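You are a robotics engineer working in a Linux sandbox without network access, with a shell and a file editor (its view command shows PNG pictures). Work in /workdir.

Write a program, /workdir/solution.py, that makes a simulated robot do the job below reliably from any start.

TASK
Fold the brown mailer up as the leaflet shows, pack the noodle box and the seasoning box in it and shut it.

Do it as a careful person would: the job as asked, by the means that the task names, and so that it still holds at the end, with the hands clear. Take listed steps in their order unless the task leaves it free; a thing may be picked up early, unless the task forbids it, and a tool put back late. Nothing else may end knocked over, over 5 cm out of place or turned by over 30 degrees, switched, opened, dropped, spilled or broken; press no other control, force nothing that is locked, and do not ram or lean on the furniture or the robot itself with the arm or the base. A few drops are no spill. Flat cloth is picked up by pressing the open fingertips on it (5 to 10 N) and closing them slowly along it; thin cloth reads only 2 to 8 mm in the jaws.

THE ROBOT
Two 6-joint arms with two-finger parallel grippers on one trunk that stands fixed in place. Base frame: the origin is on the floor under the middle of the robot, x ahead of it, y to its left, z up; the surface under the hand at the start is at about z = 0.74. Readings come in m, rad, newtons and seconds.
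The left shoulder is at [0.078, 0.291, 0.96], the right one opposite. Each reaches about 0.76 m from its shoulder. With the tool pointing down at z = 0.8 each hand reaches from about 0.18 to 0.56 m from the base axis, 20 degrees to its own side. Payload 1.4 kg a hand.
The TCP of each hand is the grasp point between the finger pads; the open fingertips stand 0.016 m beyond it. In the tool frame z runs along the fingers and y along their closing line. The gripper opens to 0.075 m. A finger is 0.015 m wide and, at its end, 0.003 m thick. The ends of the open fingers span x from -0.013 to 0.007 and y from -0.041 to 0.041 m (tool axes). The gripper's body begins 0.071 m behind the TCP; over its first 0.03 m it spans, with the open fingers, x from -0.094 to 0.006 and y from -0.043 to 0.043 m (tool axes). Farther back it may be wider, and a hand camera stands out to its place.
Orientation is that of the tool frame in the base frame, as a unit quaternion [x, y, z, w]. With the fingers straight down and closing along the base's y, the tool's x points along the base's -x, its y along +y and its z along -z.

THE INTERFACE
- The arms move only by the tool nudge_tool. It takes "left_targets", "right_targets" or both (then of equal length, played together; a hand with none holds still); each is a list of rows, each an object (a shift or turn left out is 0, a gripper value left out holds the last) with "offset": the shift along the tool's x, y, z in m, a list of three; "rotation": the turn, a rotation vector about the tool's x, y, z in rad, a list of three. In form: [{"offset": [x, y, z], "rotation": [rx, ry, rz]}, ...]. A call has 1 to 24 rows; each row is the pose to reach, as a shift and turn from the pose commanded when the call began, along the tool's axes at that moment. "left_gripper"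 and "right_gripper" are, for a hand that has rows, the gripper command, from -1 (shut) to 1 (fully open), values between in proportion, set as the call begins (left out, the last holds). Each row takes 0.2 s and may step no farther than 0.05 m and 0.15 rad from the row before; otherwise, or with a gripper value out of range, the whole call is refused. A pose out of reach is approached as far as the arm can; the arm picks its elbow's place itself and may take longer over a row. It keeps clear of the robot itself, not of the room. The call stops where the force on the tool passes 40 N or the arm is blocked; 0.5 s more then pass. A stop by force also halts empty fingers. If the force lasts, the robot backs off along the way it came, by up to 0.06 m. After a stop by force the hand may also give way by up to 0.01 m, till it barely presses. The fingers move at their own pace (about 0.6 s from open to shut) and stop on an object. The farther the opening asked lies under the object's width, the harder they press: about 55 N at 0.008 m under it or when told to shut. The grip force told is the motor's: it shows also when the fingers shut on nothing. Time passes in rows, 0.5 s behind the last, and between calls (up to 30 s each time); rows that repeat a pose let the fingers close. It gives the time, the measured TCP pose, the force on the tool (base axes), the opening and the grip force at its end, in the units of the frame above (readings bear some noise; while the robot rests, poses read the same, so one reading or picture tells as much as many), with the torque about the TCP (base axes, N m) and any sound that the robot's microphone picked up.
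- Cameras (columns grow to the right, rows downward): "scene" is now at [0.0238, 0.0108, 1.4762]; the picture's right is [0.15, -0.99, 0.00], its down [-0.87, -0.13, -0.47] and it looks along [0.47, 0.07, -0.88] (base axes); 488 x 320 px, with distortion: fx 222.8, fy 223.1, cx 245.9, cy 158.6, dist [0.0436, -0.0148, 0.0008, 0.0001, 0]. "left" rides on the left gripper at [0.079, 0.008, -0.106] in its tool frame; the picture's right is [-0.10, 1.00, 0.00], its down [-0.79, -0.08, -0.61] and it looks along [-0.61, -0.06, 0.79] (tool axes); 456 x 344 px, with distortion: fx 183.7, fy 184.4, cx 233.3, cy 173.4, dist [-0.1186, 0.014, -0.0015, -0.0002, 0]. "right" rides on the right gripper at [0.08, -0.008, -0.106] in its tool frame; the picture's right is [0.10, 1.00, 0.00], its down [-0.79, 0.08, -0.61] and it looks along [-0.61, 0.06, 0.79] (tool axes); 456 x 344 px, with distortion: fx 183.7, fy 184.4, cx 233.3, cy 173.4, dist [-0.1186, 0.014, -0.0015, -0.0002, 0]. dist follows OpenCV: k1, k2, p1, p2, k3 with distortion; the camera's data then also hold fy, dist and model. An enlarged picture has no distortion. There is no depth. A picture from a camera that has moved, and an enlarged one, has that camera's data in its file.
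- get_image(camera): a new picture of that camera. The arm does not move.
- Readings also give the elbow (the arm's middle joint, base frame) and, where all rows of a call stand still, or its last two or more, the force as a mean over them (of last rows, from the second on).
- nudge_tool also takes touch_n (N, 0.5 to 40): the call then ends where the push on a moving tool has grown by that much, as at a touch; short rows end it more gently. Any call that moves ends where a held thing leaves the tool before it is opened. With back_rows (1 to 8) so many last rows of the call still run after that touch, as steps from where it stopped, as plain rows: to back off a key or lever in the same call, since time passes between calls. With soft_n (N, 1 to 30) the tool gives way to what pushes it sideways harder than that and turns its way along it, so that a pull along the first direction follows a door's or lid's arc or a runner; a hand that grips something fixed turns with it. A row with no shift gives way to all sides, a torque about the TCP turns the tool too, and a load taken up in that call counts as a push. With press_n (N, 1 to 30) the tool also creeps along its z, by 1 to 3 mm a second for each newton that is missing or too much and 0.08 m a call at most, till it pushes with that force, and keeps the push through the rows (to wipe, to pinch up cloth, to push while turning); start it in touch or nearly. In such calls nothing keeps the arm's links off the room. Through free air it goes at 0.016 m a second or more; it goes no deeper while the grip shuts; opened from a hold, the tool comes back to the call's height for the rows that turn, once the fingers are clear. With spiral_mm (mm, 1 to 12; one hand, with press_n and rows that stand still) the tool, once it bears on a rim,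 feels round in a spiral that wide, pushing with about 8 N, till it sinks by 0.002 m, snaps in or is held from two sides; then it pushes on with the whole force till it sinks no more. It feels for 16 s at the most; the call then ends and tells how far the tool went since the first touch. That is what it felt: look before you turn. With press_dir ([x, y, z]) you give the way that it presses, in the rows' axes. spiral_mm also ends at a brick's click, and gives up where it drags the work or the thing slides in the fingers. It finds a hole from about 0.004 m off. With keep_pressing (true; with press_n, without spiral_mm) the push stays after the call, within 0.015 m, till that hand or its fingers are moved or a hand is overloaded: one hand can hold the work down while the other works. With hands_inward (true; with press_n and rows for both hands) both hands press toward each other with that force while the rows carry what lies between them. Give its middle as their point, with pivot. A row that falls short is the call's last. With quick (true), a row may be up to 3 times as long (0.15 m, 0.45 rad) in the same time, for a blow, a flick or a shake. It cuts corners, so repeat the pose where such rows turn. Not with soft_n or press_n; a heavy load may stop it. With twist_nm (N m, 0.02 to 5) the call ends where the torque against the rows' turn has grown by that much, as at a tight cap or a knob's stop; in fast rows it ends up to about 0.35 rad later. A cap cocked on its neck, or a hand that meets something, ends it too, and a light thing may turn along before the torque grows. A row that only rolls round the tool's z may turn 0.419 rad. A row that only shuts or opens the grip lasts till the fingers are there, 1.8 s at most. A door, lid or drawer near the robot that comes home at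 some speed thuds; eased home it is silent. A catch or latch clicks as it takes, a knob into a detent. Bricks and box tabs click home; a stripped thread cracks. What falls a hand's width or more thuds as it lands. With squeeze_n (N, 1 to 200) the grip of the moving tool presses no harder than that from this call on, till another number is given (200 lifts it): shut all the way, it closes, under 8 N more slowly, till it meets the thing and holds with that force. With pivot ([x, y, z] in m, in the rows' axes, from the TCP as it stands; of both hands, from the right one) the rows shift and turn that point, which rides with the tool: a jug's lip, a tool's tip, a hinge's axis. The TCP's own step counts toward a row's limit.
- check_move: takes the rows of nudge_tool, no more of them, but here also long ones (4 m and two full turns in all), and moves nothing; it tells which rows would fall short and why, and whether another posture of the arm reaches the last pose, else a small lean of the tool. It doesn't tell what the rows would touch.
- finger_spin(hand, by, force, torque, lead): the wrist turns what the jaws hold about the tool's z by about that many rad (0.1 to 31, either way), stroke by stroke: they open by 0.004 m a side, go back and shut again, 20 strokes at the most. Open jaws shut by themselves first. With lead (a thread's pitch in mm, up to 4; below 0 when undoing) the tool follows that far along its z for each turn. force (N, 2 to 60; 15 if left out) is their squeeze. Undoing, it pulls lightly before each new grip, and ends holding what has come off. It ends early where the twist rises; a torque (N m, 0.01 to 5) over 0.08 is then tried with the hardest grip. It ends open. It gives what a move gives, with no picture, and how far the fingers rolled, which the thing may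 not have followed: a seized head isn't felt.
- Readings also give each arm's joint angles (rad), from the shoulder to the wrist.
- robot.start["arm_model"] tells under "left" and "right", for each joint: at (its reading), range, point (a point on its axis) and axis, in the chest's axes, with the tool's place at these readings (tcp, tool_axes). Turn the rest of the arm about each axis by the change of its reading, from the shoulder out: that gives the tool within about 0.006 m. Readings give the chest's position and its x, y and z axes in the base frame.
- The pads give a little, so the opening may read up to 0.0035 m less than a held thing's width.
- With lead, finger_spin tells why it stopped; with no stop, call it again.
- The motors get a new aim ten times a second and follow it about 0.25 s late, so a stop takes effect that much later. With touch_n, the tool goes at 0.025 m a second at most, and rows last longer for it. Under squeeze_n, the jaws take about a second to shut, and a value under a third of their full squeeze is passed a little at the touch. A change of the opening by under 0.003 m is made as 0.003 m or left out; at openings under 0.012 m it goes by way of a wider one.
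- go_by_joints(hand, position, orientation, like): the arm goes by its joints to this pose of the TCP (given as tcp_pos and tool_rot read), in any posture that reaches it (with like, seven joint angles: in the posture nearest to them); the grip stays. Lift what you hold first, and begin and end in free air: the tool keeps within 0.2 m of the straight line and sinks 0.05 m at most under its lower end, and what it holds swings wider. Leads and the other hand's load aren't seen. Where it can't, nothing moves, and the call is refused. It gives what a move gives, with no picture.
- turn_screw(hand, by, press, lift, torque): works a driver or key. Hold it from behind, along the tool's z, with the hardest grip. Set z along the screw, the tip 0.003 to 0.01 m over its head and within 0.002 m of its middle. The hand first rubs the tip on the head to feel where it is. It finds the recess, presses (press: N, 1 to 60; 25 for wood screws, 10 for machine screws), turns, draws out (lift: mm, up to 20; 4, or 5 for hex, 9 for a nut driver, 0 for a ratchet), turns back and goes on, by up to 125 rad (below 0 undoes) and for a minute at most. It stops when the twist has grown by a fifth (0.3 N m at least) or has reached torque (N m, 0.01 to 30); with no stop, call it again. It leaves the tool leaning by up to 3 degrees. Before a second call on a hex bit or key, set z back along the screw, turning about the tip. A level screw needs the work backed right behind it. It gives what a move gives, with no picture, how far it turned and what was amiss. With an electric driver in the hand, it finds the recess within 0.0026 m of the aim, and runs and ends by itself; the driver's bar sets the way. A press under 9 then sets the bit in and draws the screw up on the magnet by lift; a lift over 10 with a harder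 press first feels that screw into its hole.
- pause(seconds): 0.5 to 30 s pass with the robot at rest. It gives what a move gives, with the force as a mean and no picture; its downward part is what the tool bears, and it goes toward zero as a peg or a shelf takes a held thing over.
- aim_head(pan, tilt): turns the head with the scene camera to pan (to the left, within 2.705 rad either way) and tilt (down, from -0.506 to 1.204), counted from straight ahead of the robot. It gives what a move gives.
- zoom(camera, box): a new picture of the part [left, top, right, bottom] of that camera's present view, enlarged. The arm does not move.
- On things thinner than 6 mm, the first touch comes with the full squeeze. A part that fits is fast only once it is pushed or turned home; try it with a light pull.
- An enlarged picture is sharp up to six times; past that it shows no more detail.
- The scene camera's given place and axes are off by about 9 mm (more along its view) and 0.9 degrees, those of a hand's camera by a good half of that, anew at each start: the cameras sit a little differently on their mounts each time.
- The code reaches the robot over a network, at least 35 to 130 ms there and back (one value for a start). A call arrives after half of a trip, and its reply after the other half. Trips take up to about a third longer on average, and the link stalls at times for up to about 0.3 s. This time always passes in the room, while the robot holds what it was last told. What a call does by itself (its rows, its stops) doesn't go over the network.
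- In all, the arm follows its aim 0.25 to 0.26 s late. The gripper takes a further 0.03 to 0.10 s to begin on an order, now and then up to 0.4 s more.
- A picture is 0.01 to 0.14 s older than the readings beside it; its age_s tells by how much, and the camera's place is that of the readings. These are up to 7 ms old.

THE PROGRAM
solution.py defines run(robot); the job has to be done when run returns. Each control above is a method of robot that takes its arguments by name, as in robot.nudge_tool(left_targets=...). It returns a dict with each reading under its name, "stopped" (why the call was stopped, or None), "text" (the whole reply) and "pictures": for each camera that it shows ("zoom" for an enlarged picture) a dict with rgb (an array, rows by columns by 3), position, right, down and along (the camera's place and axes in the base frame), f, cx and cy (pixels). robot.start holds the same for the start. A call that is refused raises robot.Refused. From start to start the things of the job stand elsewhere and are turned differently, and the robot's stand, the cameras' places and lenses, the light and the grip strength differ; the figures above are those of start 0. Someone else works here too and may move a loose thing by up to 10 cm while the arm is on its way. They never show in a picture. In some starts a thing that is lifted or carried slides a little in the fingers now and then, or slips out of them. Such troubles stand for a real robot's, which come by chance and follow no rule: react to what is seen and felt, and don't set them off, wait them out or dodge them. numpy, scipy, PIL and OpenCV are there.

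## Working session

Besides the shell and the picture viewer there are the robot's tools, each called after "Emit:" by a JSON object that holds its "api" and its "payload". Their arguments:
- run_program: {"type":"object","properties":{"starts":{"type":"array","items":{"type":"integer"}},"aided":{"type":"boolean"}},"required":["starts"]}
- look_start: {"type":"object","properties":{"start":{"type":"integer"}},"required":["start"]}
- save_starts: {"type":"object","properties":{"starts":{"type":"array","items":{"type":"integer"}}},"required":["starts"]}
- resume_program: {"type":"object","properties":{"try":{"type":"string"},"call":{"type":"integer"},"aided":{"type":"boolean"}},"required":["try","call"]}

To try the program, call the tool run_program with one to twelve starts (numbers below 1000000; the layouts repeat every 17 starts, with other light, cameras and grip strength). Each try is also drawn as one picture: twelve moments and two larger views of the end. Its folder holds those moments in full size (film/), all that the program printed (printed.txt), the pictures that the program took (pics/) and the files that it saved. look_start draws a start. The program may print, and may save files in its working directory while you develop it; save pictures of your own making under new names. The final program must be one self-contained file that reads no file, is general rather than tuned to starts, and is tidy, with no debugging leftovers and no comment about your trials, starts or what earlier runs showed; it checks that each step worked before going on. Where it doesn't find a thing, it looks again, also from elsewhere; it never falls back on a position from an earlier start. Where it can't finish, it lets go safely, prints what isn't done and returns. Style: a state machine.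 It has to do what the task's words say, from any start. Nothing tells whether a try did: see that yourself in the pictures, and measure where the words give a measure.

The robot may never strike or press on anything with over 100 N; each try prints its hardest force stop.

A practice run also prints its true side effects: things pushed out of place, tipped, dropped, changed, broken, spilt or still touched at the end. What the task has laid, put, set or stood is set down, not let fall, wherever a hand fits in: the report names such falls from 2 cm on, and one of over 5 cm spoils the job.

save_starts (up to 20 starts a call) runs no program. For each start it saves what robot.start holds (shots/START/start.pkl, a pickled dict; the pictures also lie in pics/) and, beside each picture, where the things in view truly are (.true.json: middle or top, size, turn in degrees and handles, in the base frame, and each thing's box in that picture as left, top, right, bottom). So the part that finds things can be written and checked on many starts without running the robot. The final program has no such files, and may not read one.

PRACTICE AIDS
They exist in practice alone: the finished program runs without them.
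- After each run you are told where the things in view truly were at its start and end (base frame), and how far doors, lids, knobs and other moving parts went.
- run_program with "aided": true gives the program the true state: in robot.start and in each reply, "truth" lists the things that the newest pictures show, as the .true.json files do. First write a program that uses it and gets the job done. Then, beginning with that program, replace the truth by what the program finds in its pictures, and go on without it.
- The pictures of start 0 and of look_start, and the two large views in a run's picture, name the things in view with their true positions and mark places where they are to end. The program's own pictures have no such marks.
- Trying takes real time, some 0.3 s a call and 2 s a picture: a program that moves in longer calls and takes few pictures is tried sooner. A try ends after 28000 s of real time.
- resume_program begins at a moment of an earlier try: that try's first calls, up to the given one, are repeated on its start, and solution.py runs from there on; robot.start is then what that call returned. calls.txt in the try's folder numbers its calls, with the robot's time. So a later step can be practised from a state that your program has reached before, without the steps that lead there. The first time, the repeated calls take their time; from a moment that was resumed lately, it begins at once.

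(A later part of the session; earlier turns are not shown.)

```bash
cd /workdir; cat src/j_fold.py src/l_shut.py src/m_job.py
```

```text
# ---------------------------------------------------------------- folding

FINGER_END = np.array(block((-9, 6), (-3, 3), (0,)), float)
PEEL_WIDTH = 30.0


def set_angle(folded):
    """The angle to which a crease springs back after it has been held at this fold."""
    return 0.64 * folded - 7


def attitude(azimuth, lean, camera, side=1):
    """A hand that leans from the vertical to point toward an azimuth, with its camera toward another.

    The azimuths count from the mailer's x axis, or from its mirror image if `side` is -1.
    """
    pointing = vec(side * cos(azimuth) * sin(lean), sin(azimuth) * sin(lean), -cos(lean))
    return hand((0, 0, 0), pointing, vec(side * cos(camera), sin(camera), 0))


def schedule(side, *keys):
    """The attitude for each angle of a crease, from keys (angle, azimuth, lean, camera)."""
    angles, *columns = zip(*keys)
    return lambda angle: attitude(*(np.interp(angle, angles, c) for c in columns), side)


def ramp(*keys):
    """The function that runs straight through these keys (argument, value)."""
    return lambda x: np.interp(x, *zip(*keys))


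def touching(point, direction, turned):
    """Pose of a shut hand whose fingers' end meets a face at this point, going in this direction."""
    R = pose(R=turned[:3, :3])
    return pose(point - direction * (apply(R, FINGER_END) @ direction).max()) @ R


class Folder(Mover):

    def arm_toward(self, direction):
        """The arm on the side to which this direction of the mailer's frame points."""
        return self.left if (self.mailer.frame[:3, :3] @ direction)[1] > 0 else self.right

    def hold_down(self, arm, spot, force, *attitudes):
        """Pins the mailer with shut fingertips on a spot that lies flat, and rolls the hand through these attitudes."""
        pinnings = [touching(vec(*spot, CARD), -EZ, turned) for turned in attitudes]
        self.approach(arm, self.mailer.frame @ pinnings[0] @ shift(z=-45), 0)
        self.holder, way = arm, [self.mailer.frame @ T for T in pinnings]
        self.move({arm: [way[0] @ shift(z=-8), way[0]] + [arm.pushing(shift(z=-2) @ T, -force * EZ) for T in way]},
                  step=10, swing=4, rest=1)
        say(self, arm, tag="hold")
        if abs(arm.pose[2, 3] - way[-1][2, 3]) > 7 or arm.push[2] > -force / 2:
            raise Trouble("the %s hand does not bear on the card" % arm.name)
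        self.fit_mailer()

    def pinch(self, arm, grasp, opening=26.0):
        """Takes an upright panel between the fingers; `grasp` is the hand's pose in the mailer's frame."""
        self.approach(arm, self.mailer.frame @ grasp @ shift(z=-55), opening)
        self.holder, T = arm, self.mailer.frame @ grasp
        self.move({arm: [T @ shift(z=-45), T]}, step=15, rest=1)
        self.grip({arm: 0}, squeeze_n=200)
        say(self, arm, tag="pinch %.1f" % arm.width)
        if not 1 < arm.width < 7:
            raise Trouble("the %s hand has not got hold of the wall" % arm.name)

    def let_go(self, arm):
        """Lifts fingertips off the card that they pin."""
        T = shift(z=14) @ arm.pose
        self.move({arm: [arm.pose, T]}, step=7, rest=1)
        self.move({arm: [T @ shift(z=-45)]})
        say(self, arm, tag="let go")

    def slip_under(self, arm, T, outward):
        """Brings shut fingertips down beside a raised edge and slides them to the pose T under it, off the table."""
        T = shift(z=max(0, TABLE + 8 - T[2, 3])) @ T
        self.travel(arm, pose(32 * outward + 25 * EZ) @ T, 0)
        self.move({arm: [pose(30 * outward + 4 * EZ) @ T]}, step=12, rest=1)
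        say(self, arm, tag="beside %.1f" % (T[2, 3] - TABLE + 4))
        sunk = np.clip(T[2, 3] + 4 - arm.pose[2, 3], 0, 8)
        self.move({arm: [pose(22 * outward + sunk * EZ) @ T, pose(sunk * EZ) @ T]}, step=8)
        say(self, arm, tag="under")

    def peel(self, arm, edge, inward, length, force, camera):
        """Bends a flat panel up by the friction of a finger that presses on its free edge.

        `inward` is the azimuth from the edge to the crease, `force` what it takes to break the crease.
        """
        frame = self.mailer.frame
        turned, edge = pose(R=frame[:3, :3]) @ attitude(inward, 4, camera), apply(frame, (*edge, 0))
        inward = frame[:3, :3] @ vec(cos(inward), sin(inward), 0)
        radial = 2.7 * force

        def finger_at(along, height):
            return pose(edge + (along + PEEL_WIDTH / 2) * inward + (height + 1) * EZ) @ turned

        self.travel(arm, finger_at(-14, 35), PEEL_WIDTH)
        self.move({arm: [finger_at(-14, 8), arm.pushing(finger_at(-14, -3), -5 * EZ),
                         arm.pushing(finger_at(-2, -3), (radial + 1) * inward - 4 * EZ)]},
                  step=8, rest=1, squeeze_n=200)
        say(self, arm, tag="edge")
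        way = []
        for a in range(5, 61, 5):
            across = force * min(1, a / 20)
            push = (radial * cos(a) + across * sin(a)) * inward + (across * cos(a) - radial * sin(a)) * EZ
            way.append(arm.pushing(finger_at(length * (1 - cos(a)) - 2, length * sin(a)), push))
        self.move({arm: way}, step=9, rest=1)
        say(self, arm, tag="peeled")
        top = length * sin(60)
        self.move({arm: [finger_at(length / 2, top + 2), finger_at(-12, top + 8), finger_at(-20, top + 28)]}, step=12)

    def bearing(self, angles, panel, spot, turned):
        """Pose of a shut hand that bears on a spot of a panel's outer face when the mailer is folded so."""
        frame = self.mailer.changed(angles).frames()[panel]
        return touching(apply(frame, (*spot, 0)), frame[:3, 2], self.mailer.frame @ turned), frame[:3, 2]

    def bend(self, arm, hinge, spot, turned, start, goal, seconds=10.0, effort=None, give=None):
        """Pushes a panel round its crease, lets the fold set and leaves the panel as it springs back.

        At each angle, `turned` gives the hand's attitude, `effort` its force and `give` how the parent panel yields.
        """
        effort = effort or ramp((start, 0), (start + 30, 2))

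        def at(angle):
            angles = {hinge: angle, **({PANELS[hinge].parent: give(angle)} if give else {})}
            return self.bearing(angles, hinge, spot, turned(angle))

        brisk = min(goal, 130)
        stages = [np.linspace(start, brisk, int((brisk - start) / 9) + 2)]
        stages += [[angle] for angle in np.linspace(brisk, goal, int(np.ceil((goal - brisk) / 4)) + 1)[1:]]
        for angles in stages:
            self.move({arm: [arm.pushing(at(a)[0], effort(a) * at(a)[1]) for a in angles]}, step=12, rest=1)
        T, normal = at(goal)
        for _ in range(3):
            short = (T[:3, 3] - arm.pose[:3, 3]) @ normal
            say(self, arm, tag="bend %s %.0f short %.1f" % (hinge, goal, short))
            if short < 1.0 or arm.push @ normal > 18:
                break
            self.move({arm: [pose(min(short, 4) * normal) @ arm.aim]}, rest=1)
        self.read(self.robot.pause(seconds=seconds))
        say(self, arm, tag="held")
        self.move({arm: [at(a)[0] for a in np.linspace(goal, set_angle(goal) - 16, 7)]}, step=15)
        self.mailer = self.mailer.changed({hinge: set_angle(goal)})
        if hinge in ("front", "back"):
            self.mailer = self.mailer.changed({(hinge + " ear", side): 2 * (139 - goal) for side in (1, -1)})


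# ---------------------------------------------------------------- packing and shutting

TUCK_X = -40.0
TUCK_KEYS = [(14, 110, 4), (23, 113, 6), (32, 115, 10), (42, 117, 19), (51, 121, 28), (58, 122, 35), (66, 120, 42)]
LID_GUESSES = [{"lid": lid, "flap": flap} for lid in range(0, 90, 22) for flap in (25, 60, 92)]


class Packer(Builder):

    def packed_box(self, name, level):
        """The box as it is seen inside the mailer, lying this high, or None."""
        picture = self.scene(apply(self.mailer.frame, block((-90, 90), (-58, 58), (0, 50))))
        box = find_box(name, picture, self.white, TABLE + level)
        log("packed", box and (inverse(self.mailer.frame) @ box.frame)[:3, 3], box and yaw_of(box.frame), self.robot.tstr())
        if box and (abs(apply(inverse(self.mailer.frame), box.frame[:3, 3])[:2]) < (SIDE_X, WALL_Y)).all():
            return box
        return None

    def pack(self, name):
        """Sets a box into the mailer: the noodle box on the base, the seasoning box on the noodle box."""
        self.face_front()
        spot = vec(0, 13, CARD)
        if name == "seasoning box":
            spot = apply(inverse(self.mailer.frame) @ self.boxes["noodle box"].frame, BOX_SIZES["noodle box"][2] * EZ)
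        if not self.failures or not self.packed_box(name, spot[2]):
            self.clear_box(name, mailer_points(self.mailer)[::4])
            self.put_in(self.boxes[name], spot)
            self.look_at_mailer()
        box = self.packed_box(name, spot[2])
        if box is None:
            raise Trouble("the %s is not to be seen in the mailer" % name)
        self.boxes[name] = box

    def put_in(self, box, spot):
        arm, grasp = self.arm_for(box), self.grasps(box)[0]
        tipped = turn(EX, 14, (0, -box.size[1] / 2, 0))

        def over(height):
            return self.mailer.frame @ shift(*spot[:2], height) @ tipped @ hand(grasp[:3, 3], -EZ, -arm.side * EX)

        self.take_box(arm, box, grasp)
        self.move({arm: [shift(z=25) @ box.frame @ grasp]}, step=15)
        self.approach(arm, shift(x=-15) @ over(85), None, keep=12)
        lead = self.steer(arm, [(over(76), 0 * EZ)], step=15)
        lead = self.steer(arm, [(over(spot[2] + 8), 0 * EZ)], lead, step=15)
        self.move({arm: [pose(lead) @ over(spot[2] - 3)]}, step=4, rest=1)
        say(self, arm, tag="down")
        arm.load = []
        self.grip({arm: box.size[1] + 4})
        self.grip({arm: box.size[1] + 12})
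        self.move({arm: [over(spot[2]) @ shift(z=-25), over(spot[2] + 10) @ shift(z=-60)]}, step=15)
        self.park(arm)

    def fold_wing(self, side):
        """One finger pushes a wing round while the other gets behind the lid; then the jaws close on both."""
        worker, hinge = self.arm_toward(side * EX), ("wing", side)
        self.hold_front(side, 14)
        give = ramp((-14, 0), (15, 9), (90, 0))

        def at(angle, width):
            T, normal = self.bearing({hinge: angle, "lid": give(angle)}, hinge, (side * (WING_X + 32), 160), attitude(174, 69, 354, side))
            return pose((width / 2 + 1.5) * self.mailer.frame[:3, 1]) @ T, normal * np.interp(angle, (0, 30, 100, 125), (0, 3, 3, 0))

        rest, goal = self.look_at_crease(hinge), 152
        for _ in range(3):
            if rest >= 86:
                break
            self.travel(worker, at(rest - 14, 52)[0] @ shift(z=-40), 52, keep=8)
            lead = self.steer(worker, [at(a, 52) for a in np.linspace(rest - 14, 103, 12)], step=12)
            say(self, worker, tag="round")
            for angle in (113, 125, 138, goal):
                width = 32 * sin(angle) + CARD + max(0, 130 - angle) / 2
                lead = self.steer(worker, [at(angle, width)], lead, widths={worker: width}, step=6, squeeze_n=25)
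                say(self, worker, tag="wing %d w%.0f" % (angle, width))
            self.read(self.robot.pause(seconds=10))
            say(self, worker, tag="held")
            self.move({worker: [at(120, 52)[0], at(100, 52)[0], at(75, 52)[0], at(75, 52)[0] @ shift(z=-50)]}, {worker: 52}, step=12)
            self.mailer = self.mailer.changed({hinge: set_angle(goal)})
            rest = self.look_at_crease(hinge)
            goal += min(90 - rest, 8)
        self.park(worker)
        self.let_loose()
        if self.look_at_crease(hinge) < 84:
            raise Trouble("the wing springs back")

    def look_at_lid(self):
        """Fits lid and tuck flap to a picture from beside the mailer, as the head sees both nearly edge on."""
        arm = self.right
        views = [self.mailer.frame @ shift(205, -20, 180) @ attitude(175, lean, 180) for lean in (58, 52, 46)]
        self.travel(arm, max(views, key=lambda T: min(arm.margin([T]), 0.1)), FULL_WIDTH, rest=2, keep=30)
        pictures, loose = [self.hand_picture(arm)], {"lid": 9.0, "flap": 12.0}
        keep_look(self, pictures, "side", None)
        fit = max((Fit(self.mailer.changed(guess), pictures, vec(4, 4, 3, 0.7, 0.7, 1.5), loose)
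                   for guess in LID_GUESSES), key=lambda f: f.score)
        seen_log(self, fit, loose)
        if fit.share < 0.5:
            raise Trouble("the lid does not look as it should")
        self.mailer = self.mailer.changed({hinge: fit.mailer.angles[hinge] for hinge in loose})
        self.locked |= set(loose)
        return self.mailer.angles["lid"], self.mailer.angles["flap"]

    def at_flap_edge(self, lid, flap, lean, above):
        """A hand from the front whose fingers' flank passes this far above the tuck flap's edge."""
        edge = apply(self.mailer.changed({"lid": lid, "flap": flap}).frames()["flap"], (0, FLAP_END, CARD / 2))
        R = pose(R=self.mailer.frame[:3, :3]) @ attitude(92, lean, 2)
        return pose(edge + 14 * R[:3, 2] + above * np.sign(R[2, 1]) * R[:3, 1]) @ R

    def fold_flap(self, goal):
        """Presses on the tuck flap's edge with a nearly level finger, so that it folds while the lid stays up."""
        arm, lid, flap = self.right, self.mailer.angles["lid"], self.mailer.angles["flap"]
        down = -self.mailer.frames()["lid"][:3, 1]

        def at(angle):
            leaning = lid + (angle - flap) / 10
            T = self.at_flap_edge(leaning, angle, 76, 4.5 + max(0, leaning + angle - 100) / 4)
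            return T, down * np.clip(angle - flap, 0, 25) / (7 * sin(angle))

        self.travel(arm, shift(z=25) @ at(flap)[0], 0, keep=12)
        lead = self.steer(arm, [(shift(z=7) @ at(flap)[0], 0 * EZ)], step=8)
        for angles in np.linspace(flap, goal, 9).reshape(3, 3):
            lead = self.steer(arm, [at(angle) for angle in angles], lead, step=8)
            say(self, arm, tag="flap %d lead %s" % (angles[-1], lead.round()))
        self.read(self.robot.pause(seconds=5))
        self.move({arm: [at(angle)[0] for angle in np.linspace(goal - 15, 40, 5)] + [shift(z=30) @ at(30)[0]]}, step=12)
        self.mailer = self.mailer.changed({"flap": set_angle(goal)})
        if self.look_at_lid()[1] < 48:
            raise Trouble("the tuck flap springs back")

    def open_lid(self):
        """Lifts a half shut lid by the tuck flap's edge and bends it back, so that it stays up."""
        arm, lid, flap = self.right, self.mailer.angles["lid"], self.mailer.angles["flap"]
        self.block_back()
        T = self.at_flap_edge(lid, flap, 45, -16)
        self.travel(arm, T @ shift(z=-40), 0, keep=10)
        lead = self.steer(arm, [(T, 0 * EZ)], step=10)
        for angles in np.linspace(lid, -24, 9).reshape(3, 3):
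            lead = self.steer(arm, [(self.at_flap_edge(a, flap - 6, 48, -5), 0 * EZ) for a in angles], lead, step=15)
            say(self, arm, tag="open %d" % angles[-1])
        self.read(self.robot.pause(seconds=10))
        way = [self.at_flap_edge(a, flap, 48, -8) for a in (-10, 5, 20, 35)]
        self.move({arm: way + [way[-1] @ shift(z=-50)]}, step=15)
        self.mailer = self.mailer.changed({"lid": 12})
        self.let_go(self.left)
        self.park(self.left)
        if self.look_at_lid()[0] > 30:
            raise Trouble("the lid does not stay up")

    def block_back(self):
        """The left fingertips stand on the table behind the back wall, so that the mailer cannot slide off."""
        arm = self.left
        behind = touching(vec(TUCK_X, WALL_Y + CARD / 2, 3), -EY, attitude(195, 49, 275, -1))
        self.approach(arm, self.mailer.frame @ shift(0, 22, 35) @ behind, 0)
        self.holder, T, back = arm, self.mailer.frame @ behind, self.mailer.frame[:3, 1]
        lead = self.steer(arm, [(pose(12 * back + 8 * EZ) @ T, 0 * EZ), (pose(5 * EZ) @ T, -back)], step=10)
        self.move({arm: [pose(lead) @ arm.pushing(shift(z=-2) @ T, -15 * EZ - push * back) for push in (1, 4)]},
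                  step=5, rest=1)
        say(self, arm, tag="block")
        self.look_at_mailer()

    def over_lid(self, lean):
        """A hand that closes across the lid's front edge, with its fingers' lowest corners at 0, and the way it opens."""
        aslant = np.interp(lean, (10, 40), (30, 15))
        T = pose(R=self.mailer.frame[:3, :3]) @ turn(EX, lean) @ shift(z=6 * sin(aslant)) @ attitude(180, aslant, 0)
        return T, self.mailer.frame[:3, :3] @ vec(0, cos(lean), sin(lean))

    def astride_lid(self, lid, flap, lean, width=None):
        """An open hand with a fingertip on the tuck flap, the force that it takes and the opening that meets the lid."""
        frames = self.mailer.changed({"lid": lid, "flap": flap}).frames()
        T, across = self.over_lid(lean)
        tip, normal = apply(frames["flap"], (TUCK_X, FLAP_Y + 36, 0)), frames["lid"][:3, 2]
        force = frames["flap"][:3, 2] * 4 * np.clip((flap - self.mailer.angles["flap"]) / 45, 0, 1)
        if width is None:
            width = (apply(frames["lid"], (0, FLAP_Y, 0)) - tip) @ normal / (across @ normal)
            force = force + 3 * normal
        return pose(tip + width / 2 * across) @ T, force, width

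    def on_lid(self, lid, lean, width):
        """A hand of this opening whose upper fingertip bears on the lid near its front, and the force that it takes."""
        frame = self.mailer.changed({"lid": lid}).frames()["lid"]
        T, across = self.over_lid(lean)
        return pose(apply(frame, (TUCK_X, FLAP_Y - 28, 0)) - width / 2 * across) @ T, 4 * frame[:3, 2]

    def tuck(self):
        """Astride the lid's front edge, the right hand leads the flap in behind the front wall.

        The mailer is taken to slide back as far as the fingertips behind it give way.
        """
        arm, lid, flap = self.right, self.mailer.angles["lid"], self.mailer.angles["flap"]
        frame, blocked_at = self.mailer.frame, self.left.pose[:3, 3]
        T = self.astride_lid(lid, flap, 8, 60)[0]
        self.travel(arm, shift(z=30) @ T, 60, keep=10)
        lead = self.steer(arm, [(shift(z=8) @ T, 0 * EZ)], step=8)
        way = [self.astride_lid(lid + (f - flap) / 7, f, 6, 60)[:2] for f in np.linspace(flap, 106, 5)]
        lead = self.steer(arm, way, lead, step=8)
        say(self, arm, tag="down lead %s" % lead.round())
        for key in TUCK_KEYS:
            if key[0] > lid + 6:
                slid = max(0, (self.left.pose[:3, 3] - blocked_at) @ frame[:3, 1])
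                self.mailer = self.mailer.changed(frame=frame @ shift(y=slid))
                T, force, width = self.astride_lid(*key)
                lead = self.steer(arm, [(T, force)], lead, widths={arm: width}, step=6, swing=4, squeeze_n=25)
                say(self, arm, tag="tuck %s w%.0f slid %.1f lead %s" % (key[:2], width, slid, lead.round()))
        self.mailer = self.mailer.changed({"lid": 68, "flap": 104})
        return self.steer(arm, [self.on_lid(69, 26, 41)], lead, widths={arm: 41}, step=5, swing=4)

    def press_lid(self, lead):
        """The upper fingertip presses the lid home and keeps it so for a while."""
        arm = self.right
        for lid in (72, 80, 89):
            lead = self.steer(arm, [self.on_lid(lid, 16, 54)], lead, widths={arm: 54}, step=5, swing=4)
            say(self, arm, tag="lid %d" % lid)
        T = self.on_lid(90, 16, 54)[0]
        self.move({arm: [pose(lead) @ arm.pushing(T, -10 * EZ)]}, rest=1)
        self.read(self.robot.pause(seconds=20))
        say(self, arm, tag="pressed")
        self.move({arm: [T, shift(z=20) @ T]}, step=5)
        self.move({arm: [shift(z=130) @ T]})
        self.mailer = self.mailer.changed({"lid": 88, "flap": 92})

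    def shut(self):
        lid, flap = self.look_at_lid()
        if lid > 70 or flap > 85:
            self.block_back()
            self.travel(self.right, shift(z=30) @ self.on_lid(min(lid, 72), 16, 54)[0], 54, keep=10)
            self.press_lid(0 * EZ)
        else:
            if lid > 30:
                self.open_lid()
            self.face_front()
            if flap < 48 or lid > 30:
                self.fold_flap(122 if lid > 30 else 106)
            self.block_back()
            self.press_lid(self.tuck())
        self.let_go(self.left)
        self.read(self.robot.pause(seconds=20))
        shut = min(self.look_at_lid()) > 78
        self.look_at_mailer()
        self.park()
        if not shut:
            raise Trouble("the lid does not stay shut")



# ---------------------------------------------------------------- the state machine

class Job(Packer):

    def find_things(self):
        self.move({arm: [shift(z=max(1, 930 - arm.pose[2, 3])) @ arm.pose] for arm in self.arms})
        self.park()
        self.search_mailer(Mailer(np.eye(4)), range(0, 360, 5))
        self.survey()
        for name in BOX_SIZES:
            self.look_at_box(name)

    def back_out(self, arm):
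        """Frees a hand from whatever it touches; a box that it still holds goes back to where it was taken."""
        if arm.load and arm.width > 15:
            self.travel(arm, shift(z=20) @ arm.taken_at, keep=10)
            return self.set_down(arm, arm.taken_at)
        arm.load = []
        if arm.pose[2, 3] > TABLE + 280 or abs(arm.aimed - PARKED).max() < 0.05:
            return
        self.sweep(arm, [arm.joints])
        if arm.width > 1.5:
            self.grip({arm: arm.width + 22})
        for upward in (0.2, 1.0, 5.0):
            T = pose(60 * unit(upward * EZ - arm.pose[:3, 2])) @ arm.pose
            if self.can_reach(arm, [T], arm.width, Room([], self.far_limit)):
                return self.move({arm: [T]}, step=12)

    def recover(self, guesses):
        """Lets go, the holding hand last, and looks at the mailer before and after the arms are parked."""
        self.locked -= {hinge for group in guesses for hinge in group[0]}
        steps = [lambda arm=arm: self.back_out(arm) for arm in sorted(self.arms, key=lambda arm: arm is self.holder)]
        if self.mailer:
            steps += [lambda: self.look_at_mailer(*guesses), self.park, lambda: self.look_at_mailer(*guesses)]
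        for step in steps:
            try:
                step()
            except (Trouble, self.robot.Refused) as trouble:
                print("While letting go:", trouble)


class State:
    """A step of the job, the state that follows it, and how the creases may stand if it breaks off."""

    def __init__(self, step, following, *guesses):
        self.step, self.following, self.guesses = step, following, guesses


STATES = {
    "find the things": State(Job.find_things, "calibrate the cameras"),
    "calibrate the cameras": State(lambda job: job.learn_errors(6), "make room"),
    "make room": State(Job.make_room, "slide the blank"),
    "slide the blank": State(Job.slide_blank, "calibrate the arms"),
    "calibrate the arms": State(lambda job: job.learn_errors(9), "lift the edges"),
    "lift the edges": State(Job.lift_edges, "fold the back wall", crease_guesses("flap", 40), crease_guesses("front", 40)),
    "fold the back wall": State(Job.fold_back, "fold the front wall", crease_guesses("back")),
    "fold the front wall": State(Job.fold_front, "fold the right ears", crease_guesses("front")),
    "fold the right ears": State(lambda job: job.fold_ears(1), "fold the left ears", *ear_guesses(1)),
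    "fold the left ears": State(lambda job: job.fold_ears(-1), "fold the right side", *ear_guesses(-1)),
    "fold the right side": State(lambda job: job.fold_side(1), "fold the left side", BACK_GUESSES, side_guesses(1)),
    "fold the left side": State(lambda job: job.fold_side(-1), "pack the noodle box", side_guesses(-1)),
    "pack the noodle box": State(lambda job: job.pack("noodle box"), "pack the seasoning box"),
    "pack the seasoning box": State(lambda job: job.pack("seasoning box"), "fold the right wing"),
    "fold the right wing": State(lambda job: job.fold_wing(1), "fold the left wing", crease_guesses(("wing", 1))),
    "fold the left wing": State(lambda job: job.fold_wing(-1), "shut the lid", crease_guesses(("wing", -1))),
    "shut the lid": State(Job.shut, None, LID_GUESSES),
}
MOST_FAILURES = 4


def run(robot):
    job, name = Job(robot), "find the things"
    while name:
        checkpoint(job, name)
        state = STATES[name]
        try:
            state.step(job)
            name, job.failures = state.following, 0
        except (Trouble, robot.Refused) as trouble:
            print("Trouble in '%s': %s" % (name, trouble))
            job.failures += 1
            job.recover(state.guesses)
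            if job.failures >= MOST_FAILURES:
                print("Not done:", ", ".join(list(STATES)[list(STATES).index(name):]))
                return
    print("The mailer is folded, packed and shut.")
```

```bash
cd /workdir; cat src/h_work.py src/i_place.py
```

```text
# ---------------------------------------------------------------- looking and getting about

VIEW_TURNS = [(-15, 0, 0), (10, 30, 70), (-45, -35, -60), (-40, 35, -75), (8, -30, -80), (-45, -30, 85),
              (-55, 20, 30), (5, -40, 25), (-10, 42, -20)]
GAZES = [(0.0, 1.1), (0.55, 1.0), (-0.55, 1.0)]
PARKED = vec(-1.2, 0.2, 1.55, 1.25, np.pi / 2, 0)
LYING = vec(4, 4, 0.2, 0.05, 0.05, 2)
UNCALIBRATED = vec(8, 8, 8, 1, 1, 2)


def crease_guesses(hinge, top=110):
    low = -44 if "ear" in hinge[0] else 0
    return [{hinge: angle} for angle in range(low, top, 22)]


class Worker(Rig):
    """The robot with what it knows of the table, the mailer and the boxes."""

    def __init__(self, robot):
        super().__init__(robot)
        for arm in self.arms:
            arm.mount = inverse(arm.forward(arm.joints)) @ reported_pose(robot.start["pictures"][arm.name])
        self.head_error = np.zeros(6)
        self.head = self.gaze = None
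        self.mailer = None
        self.boxes = {}
        self.near_edge, self.right_end, self.left_end, self.far_limit = 100.0, -500.0, 500.0, 640.0
        self.white = None
        self.sightings, self.places = [], []
        self.locked = set()
        self.holder = None
        self.failures = 0

    def solids(self):
        """What hides the mailer or its outline: the robot, and the floor before the table."""
        floor = Solid(block((60, self.near_edge + 5), (-700, 700), (TABLE - 1, TABLE)))
        return ([s for arm in self.arms for s in arm_solids(arm, arm.joints, arm.width)]
                + [(floor, np.eye(4)), (TRUNK[0], np.eye(4))])

    def room(self, arm, but=()):
        other = self.other(arm)
        points = [mailer_points(self.mailer, but)] if self.mailer else []
        points += [box.points() for name, box in self.boxes.items() if name not in but]
        return Room(points, self.far_limit, arm_solids(other, other.joints, other.width))

    def travel(self, arm, goal, width=None, rest=0, keep=18.0):
        """Takes a hand through free air to a pose, or to joint angles."""
        if goal.ndim == 2:
            goal, margin = arm.solve(goal)
            if margin < 0:
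                raise Trouble("a pose lies out of the %s arm's reach" % arm.name)
        widest = arm.width if width is None else max(width, arm.width)
        for _ in range(3):
            way = plan_way(arm, arm.aimed, goal, widest, self.room(arm), keep)
            if way is None:
                break
            try:
                return self.sweep(arm, way, width, rest)
            except OutOfReach:
                self.anchor(arm)
        raise Trouble("the %s arm finds no free way" % arm.name)

    def park(self, *arms):
        for arm in arms or self.arms:
            if abs(arm.aimed - PARKED).max() > 0.05:
                self.travel(arm, PARKED)
            if arm.adrift:
                self.anchor(arm)

    def turn_head(self, pan=0.0, tilt=1.1):
        if self.gaze != (pan, tilt):
            self.read(self.robot.aim_head(pan=pan, tilt=tilt))
            self.gaze, self.head = (pan, tilt), None

    def look_around(self, find, name):
        """What `find` finds with the head straight, or else with the head turned."""
        for gaze in GAZES:
            self.turn_head(*gaze)
            found = find()
            if found:
                break
        self.turn_head()
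        if not found:
            raise Trouble("the %s is not to be seen" % name)
        return found

    def scene(self, points=None, border=12):
        """A picture from the head, enlarged to these points if there are any."""
        if points is None or self.head is None:
            data = self.robot.get_image(camera="scene")["pictures"]["scene"]
            self.head = {**data, "rgb": data["rgb"] * 0}
        if points is not None:
            whole = Picture(self.head, reported_pose(self.head) @ twist(self.head_error))
            pixels = whole.project(points)[0]
            low, high = pixels.min(0) - border, pixels.max(0) + border
            half = np.minimum(max(((high - low) / whole.size).max(), 1 / 6), 1) * whole.size / 2
            middle = np.clip((low + high) / 2, half, whole.size - half)
            box = [int(round(v)) for v in np.r_[middle - half, middle + half]]
            data = self.robot.zoom(camera="scene", box=box)["pictures"]["zoom"]
        picture = Picture(data, reported_pose(data) @ twist(self.head_error), self.solids())
        picture.reported = reported_pose(data)
        return picture

    def hand_picture(self, arm):
        data = self.robot.get_image(camera=arm.name)["pictures"][arm.name]
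        return Picture(data, arm.camera_pose(arm.joints), self.solids())

    def search_mailer(self, shape, yaws):
        """Finds the mailer, folded like `shape` and turned by one of these angles, anywhere on the table."""
        def find():
            picture = self.scene()
            fits = [Fit(shape.changed(frame=T), [picture], vec(10, 10, 0.2, 0.05, 0.05, 4))
                    for T in TopView(picture).likely_places(shape, yaws, picture.eye[:3, 3])]
            best = max(fits, key=lambda fit: fit.score)
            return best.mailer if best.share > 0.45 else None

        self.mailer = self.look_around(find, "mailer")

    def survey(self):
        self.near_edge = 100.0
        view = TopView(self.scene())
        self.white = view.table_colour
        self.near_edge, self.right_end, self.left_end, self.far_limit = view.table_bounds(self.mailer)

    def fit_mailer(self, *guesses, spread=LYING):
        """Fits the mailer's place and creases to a new picture; each list of guesses is tried in turn.

        Gives False if the picture speaks against the model, which stays as it is if the arms hide the mailer.
        """
        known, spread = self.mailer, spread if self.places else np.maximum(spread, UNCALIBRATED)
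        guesses = [group for group in guesses if self.locked.isdisjoint(group[0])]
        loose = {h: 3.0 for h in HINGES if any(abs(a) > 5 and hangs_on(h, n) for n, a in known.angles.items())}
        loose.update({h: 9.0 for group in guesses for h in group[0]})
        loose = {h: doubt for h, doubt in loose.items() if h not in self.locked}
        pictures = [self.scene(np.vstack([known.changed(guess).corners() for guess in sum(guesses, [{}])]))]
        keep_look(self, pictures, guesses, spread)
        fit = Fit(known, pictures, spread, loose)
        for group in guesses:
            fits = [Fit(known.changed(guess), pictures, spread, loose) for guess in group
                    if any(abs(known.angles[h] - angle) > 10 for h, angle in guess.items())]
            fit = max([fit] + fits, key=lambda f: f.score)
            known = known.changed({h: fit.mailer.angles[h] for h in group[0]})
        if fit.share < 0.6:
            fit = max(fit, Fit(fit.mailer, pictures, spread * 4, loose), key=lambda f: f.score)
        seen_log(self, fit, loose)
        if fit.shown > 55 and fit.share > 0.5:
            T = fit.mailer.frame
            self.mailer = fit.mailer.changed(frame=placed(*T[:2, 3], yaw_of(T)))
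        return fit.shown <= 55 or fit.share > 0.5

    def look_at_mailer(self, *guesses, spread=LYING):
        """Brings the model up to date, and searches the table if the mailer is not where it was."""
        if not self.fit_mailer(*guesses, spread=spread):
            self.search_mailer(self.mailer, yaw_of(self.mailer.frame) + np.arange(-70, 71, 5))
            if not self.fit_mailer(*guesses, spread=spread):
                raise Trouble("the mailer does not look as it should")

    def look_at_crease(self, hinge, top=110):
        self.look_at_mailer(crease_guesses(hinge, top))
        return self.mailer.angles[hinge]

    def look_at_box(self, name):
        """Finds a box on the table: where it was last seen, else anywhere."""
        areas = [(self.boxes[name].frame[:3, 3], 110)] if name in self.boxes else []
        areas += [(vec(self.near_edge + 230, y, TABLE), 270) for y in (480, -480, 0)]

        def find():
            for middle, half in areas:
                box = find_box(name, self.scene(middle + block((-half, half), (-half, half), (0,))), self.white)
                if box:
                    return box if half < 200 else find_box(name, self.scene(box.points()), self.white) or box
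            return next(filter(None, (find_box(name, self.hand_picture(arm), self.white) for arm in self.arms)), None)

        self.boxes[name] = self.look_around(find, name)
        return self.boxes[name]

    def approach(self, arm, T, width, keep=10):
        """Goes to a pose near the mailer and makes sure that the mailer still lies there."""
        before = self.mailer.frame
        self.travel(arm, T, width, keep=keep)
        if not self.fit_mailer() or (vec(*apart(before, self.mailer.frame)) > (8, 3)).any():
            raise Trouble("the mailer is no longer where it was")

    def view_pose(self, arm, turns, chance):
        """Joint angles at which the hand is turned about so and its camera shows much of the blank."""
        room, best = self.room(arm), (70, None)
        eye = Picture(self.robot.start["pictures"][arm.name], np.eye(4))
        outline = np.vstack([PANELS[n].outline for n in NAMES])
        outline = apply(self.mailer.frame, np.insert(outline, 2, 0, 1))
        for k in range(60):
            at = apply(self.mailer.frame, (*chance.uniform((-130, -70), (130, 180)), chance.uniform(60, 140)))
            pitch, lean, roll = np.radians(turns) * (1 - k / 150)
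            azimuth = np.arctan2(*(at - arm.base)[1::-1])
            R = about_z(azimuth) @ about_y(pitch) @ about_x(arm.side * lean) @ about_z(arm.side * roll) @ FINGERS_DOWN
            q, margin = arm.solve(pose(at, R))
            if margin > 0.1:
                eye.eye = arm.camera_pose(q)
                pixels, shown = eye.project(outline)
                count = 100 * (shown & (pixels[:, 1] < 150 + 0.5 * abs(pixels[:, 0] - eye.centre[0]))).mean()
                count = 70 + count - 0.3 * k
                if count > best[0] and room.gap(arm_solids(arm, q, FULL_WIDTH)) > 35:
                    best = count, q
        return best[1]

    def learn_errors(self, views):
        """Looks at the flat blank with all cameras and fits the robot's hidden errors to it."""
        self.look_at_mailer()
        session, chance = len(self.places), np.random.default_rng()
        picture = self.scene(self.mailer.corners())
        first = Fit(self.mailer, [picture], UNCALIBRATED)
        sightings = [Sighting(None, picture.reported, picture, first, session)]
        for arm in self.arms:
            goals = [q for q in (self.view_pose(arm, t, chance) for t in VIEW_TURNS[:views]) if q is not None]
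            pictures = []
            while goals:
                goal = goals.pop(int(np.argmin([abs(q - arm.aimed).max() for q in goals])))
                self.travel(arm, goal, FULL_WIDTH, rest=2, keep=30)
                picture = self.hand_picture(arm)
                fit = Fit(self.mailer, [picture], vec(5, 5, 5, 1, 1, 1) * (1 if session else 4))
                pictures.append(picture)
                if fit.count > 60 and fit.share > 0.55:
                    sightings.append(Sighting(arm, arm.joints, picture, fit, session))
            self.park(arm)
            if sum(s.arm is arm for s in sightings) < views // 2:
                raise Trouble("the %s camera does not find the blank where it was" % arm.name)
            arm.ends = finger_ends(arm, pictures)
        last = Fit(first.mailer, [self.scene(self.mailer.corners())], UNCALIBRATED)
        if last.share < 0.6 * first.share or (vec(*apart(first.mailer.frame, last.mailer.frame)) > (3, 1)).any():
            raise Trouble("the blank has been moved")
        self.sightings += sightings
        self.head_error, self.places = calibrate(self.arms, self.head_error, self.sightings, self.places + [self.mailer.frame])
        self.mailer = Mailer(self.places[-1])
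        self.survey()
        log("calibrated", len(sightings), "table", self.near_edge, self.right_end, self.left_end, self.far_limit)

# ---------------------------------------------------------------- moving things about

BLANK_MIDDLE = vec(0, 60, 0)


def line(A, B, step=15.0, swing=5.0, about=(0, 0, 0)):
    """Poses from A to B, on which the point `about` goes straight."""
    P = pose(about)
    n = max(1, int(np.ceil((vec(*apart(A @ P, B @ P)) / (step, swing)).max())))
    return [between(A @ P, B @ P, k / n) @ inverse(P) for k in range(n + 1)]


class Mover(Worker):

    def work_place(self):
        """Where the blank's walls are raised: before the robot, with the lid to the nearer side."""
        return placed(min(400, self.far_limit - 225), 0, 0 if self.mailer.frame[0, 0] > 0 else 180)

    def blank_way(self, overshoot=1.0):
        """The blank's frames on its way to the work place: first along, then round."""
        now, middle = self.mailer.frame, pose(BLANK_MIDDLE)
        goal = between(now @ middle, self.work_place() @ middle, overshoot) @ inverse(middle)
        arrived = pose(apply(goal, BLANK_MIDDLE) - apply(now, BLANK_MIDDLE)) @ now
        if apart(now, goal)[1] < 15:
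            return line(now, goal, about=BLANK_MIDDLE)
        return line(now, arrived)[:-1] + line(arrived, goal, about=BLANK_MIDDLE)

    def drag(self, ways):
        """Presses shut fingertips down on what lies under their first poses and draws it through the others."""
        self.move({arm: [shift(z=z) @ way[0] for z in (14, 6, 1, -3, -6)] for arm, way in ways.items()}, rest=1)
        for _ in range(4):
            log("drag", *[arm.push.round() for arm in ways])
            light = [arm for arm in ways if arm.push[2] > -9]
            if light:
                self.move({arm: [shift(z=-2.5) @ arm.aim] for arm in light}, rest=1)

        def pressed(arm, way):
            beyond = pose(9 * unit(way[-1][:3, 3] - way[-2][:3, 3] + 1e-6)) @ way[-1]
            return [shift(z=arm.aim[2, 3] - way[0][2, 3]) @ T for T in way[1:] + [beyond]]

        self.move({arm: pressed(arm, way) for arm, way in ways.items()}, step=18, rest=2)
        self.move({arm: [shift(z=5) @ arm.pose, shift(z=45) @ arm.pose] for arm in ways})

    def can_reach(self, arm, poses, width, room, gap=3.0):
        solved = [arm.solve(T) for T in poses]
        return (min(m for _, m in solved) > 0.05
                and all(room.gap(arm_solids(arm, q, width)) > gap for q, _ in solved))

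    def track(self, arm, spot, way, both):
        """The poses of a fingertip that stays on this spot of the blank, as far along its way as it can."""
        poses = []
        for frame in way:
            at = apply(frame, (*spot, CARD))
            T = hand(at, -EZ, arm.base - at)
            if (at[0] < max(self.near_edge + 35, 265) or (both and arm.side * (at - apply(frame, BLANK_MIDDLE))[1] < 80)
                    or arm.margin([T, shift(z=45) @ T]) < 0.08):
                break
            poses.append(T)
        return poses

    def stroke(self, way):
        """Tracks for one hand that draws the blank along, or for two that also turn it."""
        flat = [PANELS[name] for name, T in self.mailer.frames().items() if T[2, 2] > cos(6)]
        spots = [p for p in np.array(block(range(-210, 211, 15), range(-105, 280, 15), (0,)))[:, :2]
                 if all(min(panel.outside(p + d) for panel in flat) < 0
                        for d in 17 * vec((1, 1), (1, -1), (-1, 1), (-1, -1)))]
        along = apply(way[-1], BLANK_MIDDLE) - apply(way[0], BLANK_MIDDLE)

        def best(arms, both):
            tracks = [(arm, self.track(arm, spot, way, both), np.linalg.norm(spot - BLANK_MIDDLE[:2]))
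                      for arm in arms for spot in spots]
            if both:
                ranked = sorted((t for t in tracks if t[2] > 100), key=lambda t: -len(t[1]) - min(t[2], 170) / 100)
            else:
                ranked = sorted((t for t in tracks if t[2] < 130), key=lambda t: t[2] / 15 - len(t[1]))
            rooms = {arm: self.room(arm) for arm in arms}
            for arm, poses, _ in ranked:
                if len(poses) > 1 and self.can_reach(arm, [shift(z=15) @ poses[0]], 0, rooms[arm], 8):
                    return {arm: poses}
            raise Trouble("no hand can slide the blank")

        if np.linalg.norm(along) > 90:
            way = line(way[0], pose(along) @ way[0])
            ways = best(self.arms, False)
        else:
            ways = {**best([self.left], True), **best([self.right], True)}
        count = min(len(poses) for poses in ways.values())
        return {arm: poses[:count] for arm, poses in ways.items()}, way[count - 1]

    def slide_blank(self, tolerance=(15, 5)):
        """Slides the blank to the work place, unless it lies within this distance and angle of it."""
        self.look_at_mailer()
        for _ in range(9):
            if (vec(*apart(self.mailer.frame, self.work_place())) < tolerance).all():
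                return
            ways, reached = self.stroke(self.blank_way(1.25))
            for arm, way in ways.items():
                self.approach(arm, shift(z=30) @ way[0], 0, keep=18)
            self.drag(ways)
            self.mailer = self.mailer.changed(frame=between(self.mailer.frame, reached, 0.75))
            self.park()
            self.look_at_mailer(spread=LYING * 3)
        raise Trouble("the blank does not come to the work place")

    def arm_for(self, box):
        return self.left if box.frame[1, 3] > 0 else self.right

    def grasps(self, box, leans=(0,)):
        """The ways in which the nearer hand can take a box by its long sides, in the box's frame."""
        arm = self.arm_for(box)
        room = self.room(arm, but=[box.name])
        grasps = [turn(EY, lean, (0, 0, 5)) @ hand(vec(0, 0, 5), -EZ, s * EX) for lean in leans for s in (1, -1)]
        return [g for g in grasps
                if self.can_reach(arm, [box.frame @ g, shift(z=45) @ box.frame @ g], FULL_WIDTH, room, gap=-3)]

    def draw_nearer(self, arm, box):
        """Draws a box that lies too far off toward the arm, with a fingertip on its top."""
        top = apply(box.frame, box.size[2] * EZ)
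        inward = unit((arm.base - top) * (1, 1, 0))
        for lean in range(20, 70, 5):
            T = hand(top + 5 * sin(lean) * EZ, -cos(lean) * EZ - sin(lean) * inward, inward)
            if arm.margin([T, shift(z=30) @ T]) > 0.08:
                self.travel(arm, shift(z=30) @ T, 0)
                return self.drag({arm: line(T, pose(110 * inward) @ T)})
        raise Trouble("the %s lies out of reach" % box.name)

    def take_box(self, arm, box, grasp):
        """Grips a box after a close look at it, and lifts it a little."""
        self.travel(arm, shift(z=45) @ box.frame @ grasp, FULL_WIDTH, rest=1)
        seen = find_box(box.name, self.hand_picture(arm), self.white, near=box.frame[:3, 3])
        turned = seen and wrap(2 * (yaw_of(seen.frame) - yaw_of(box.frame))) / 2
        log("box by hand", seen and seen.frame[:2, 3] - box.frame[:2, 3], turned)
        if seen is None or np.linalg.norm(seen.frame[:2, 3] - box.frame[:2, 3]) > 25 or abs(turned) > 10:
            raise Trouble("the %s is no longer where it was" % box.name)
        box.frame = placed(*seen.frame[:2, 3], yaw_of(box.frame) + turned)
        T = box.frame @ grasp
        self.move({arm: [shift(z=35) @ T]})
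        self.move({arm: [T]}, step=12, rest=1)
        self.grip({arm: 0}, squeeze_n=25)
        if abs(arm.width - box.size[1]) > 6:
            raise Trouble("the %s is not in the fingers" % box.name)
        del self.boxes[box.name]
        arm.load, arm.taken_at = [Solid(apply(inverse(T), box.points((2, 2, 2))))], T
        self.move({arm: [shift(z=12) @ T]}, step=15)

    def set_down(self, arm, T):
        """Lowers the box in the fingers onto the table and lets it go."""
        self.move({arm: [shift(z=-1) @ T]}, step=6, rest=1)
        arm.load = []
        self.grip({arm: FULL_WIDTH})
        self.move({arm: [shift(z=45) @ T]})

    def clear_box(self, name, taken):
        """Sets a box aside unless it lies clear of the points in `taken`, where an upright hand can take it."""
        def spare(frame):
            return np.linalg.norm(Box(name, frame).points((5, 3, 1))[:, None, :2] - taken[:, :2], axis=2).min()

        for _ in range(5):
            box = self.look_at_box(name)
            if self.grasps(box) and spare(box.frame) > 40:
                return
            arm, grasps = self.arm_for(box), self.grasps(box, (0, 15, -15, 30, -30, 45, -45))
            if grasps:
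                room = self.room(arm, but=[name])
                homes = [placed(x, arm.side * y, yaw) for y in range(450, 640, 20)
                         for x in self.near_edge + vec(85, 130, 180, 230) for yaw in range(0, 360, 30)
                         if self.right_end + 55 < arm.side * y < self.left_end - 55 and x > 300]
                homes.sort(key=lambda H: sum(apart(H, box.frame)) + 100 * abs(H[1, 0]))
                plans = ((g, H) for H in homes if spare(H) > 55 and self.grasps(Box(name, shift(x=15) @ H))
                         for g in grasps[:2]
                         if self.can_reach(arm, [shift(z=12) @ T @ g for T in line(box.frame, H, 50, 20)], 60, room))
                grasp, home = next(plans, (None, None))
                if grasp is None:
                    raise Trouble("there is no room to set the %s aside" % name)
                self.take_box(arm, box, grasp)
                self.move({arm: [shift(z=12) @ home @ grasp]}, step=20)
                self.set_down(arm, home @ grasp)
                self.boxes[name] = Box(name, home)
            else:
                self.draw_nearer(arm, box)
            self.park(arm)
        raise Trouble("the %s does not get out of the way" % name)

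    def make_room(self):
        self.look_at_mailer()
        taken = [mailer_points(self.mailer.changed(frame=frame))[::12] for frame in self.blank_way()[::2]]
        taken = np.vstack(taken + [block(np.linspace(200, 640, 16), np.linspace(-370, 370, 25), (TABLE,))])
        for name in BOX_SIZES:
            self.clear_box(name, taken)
```

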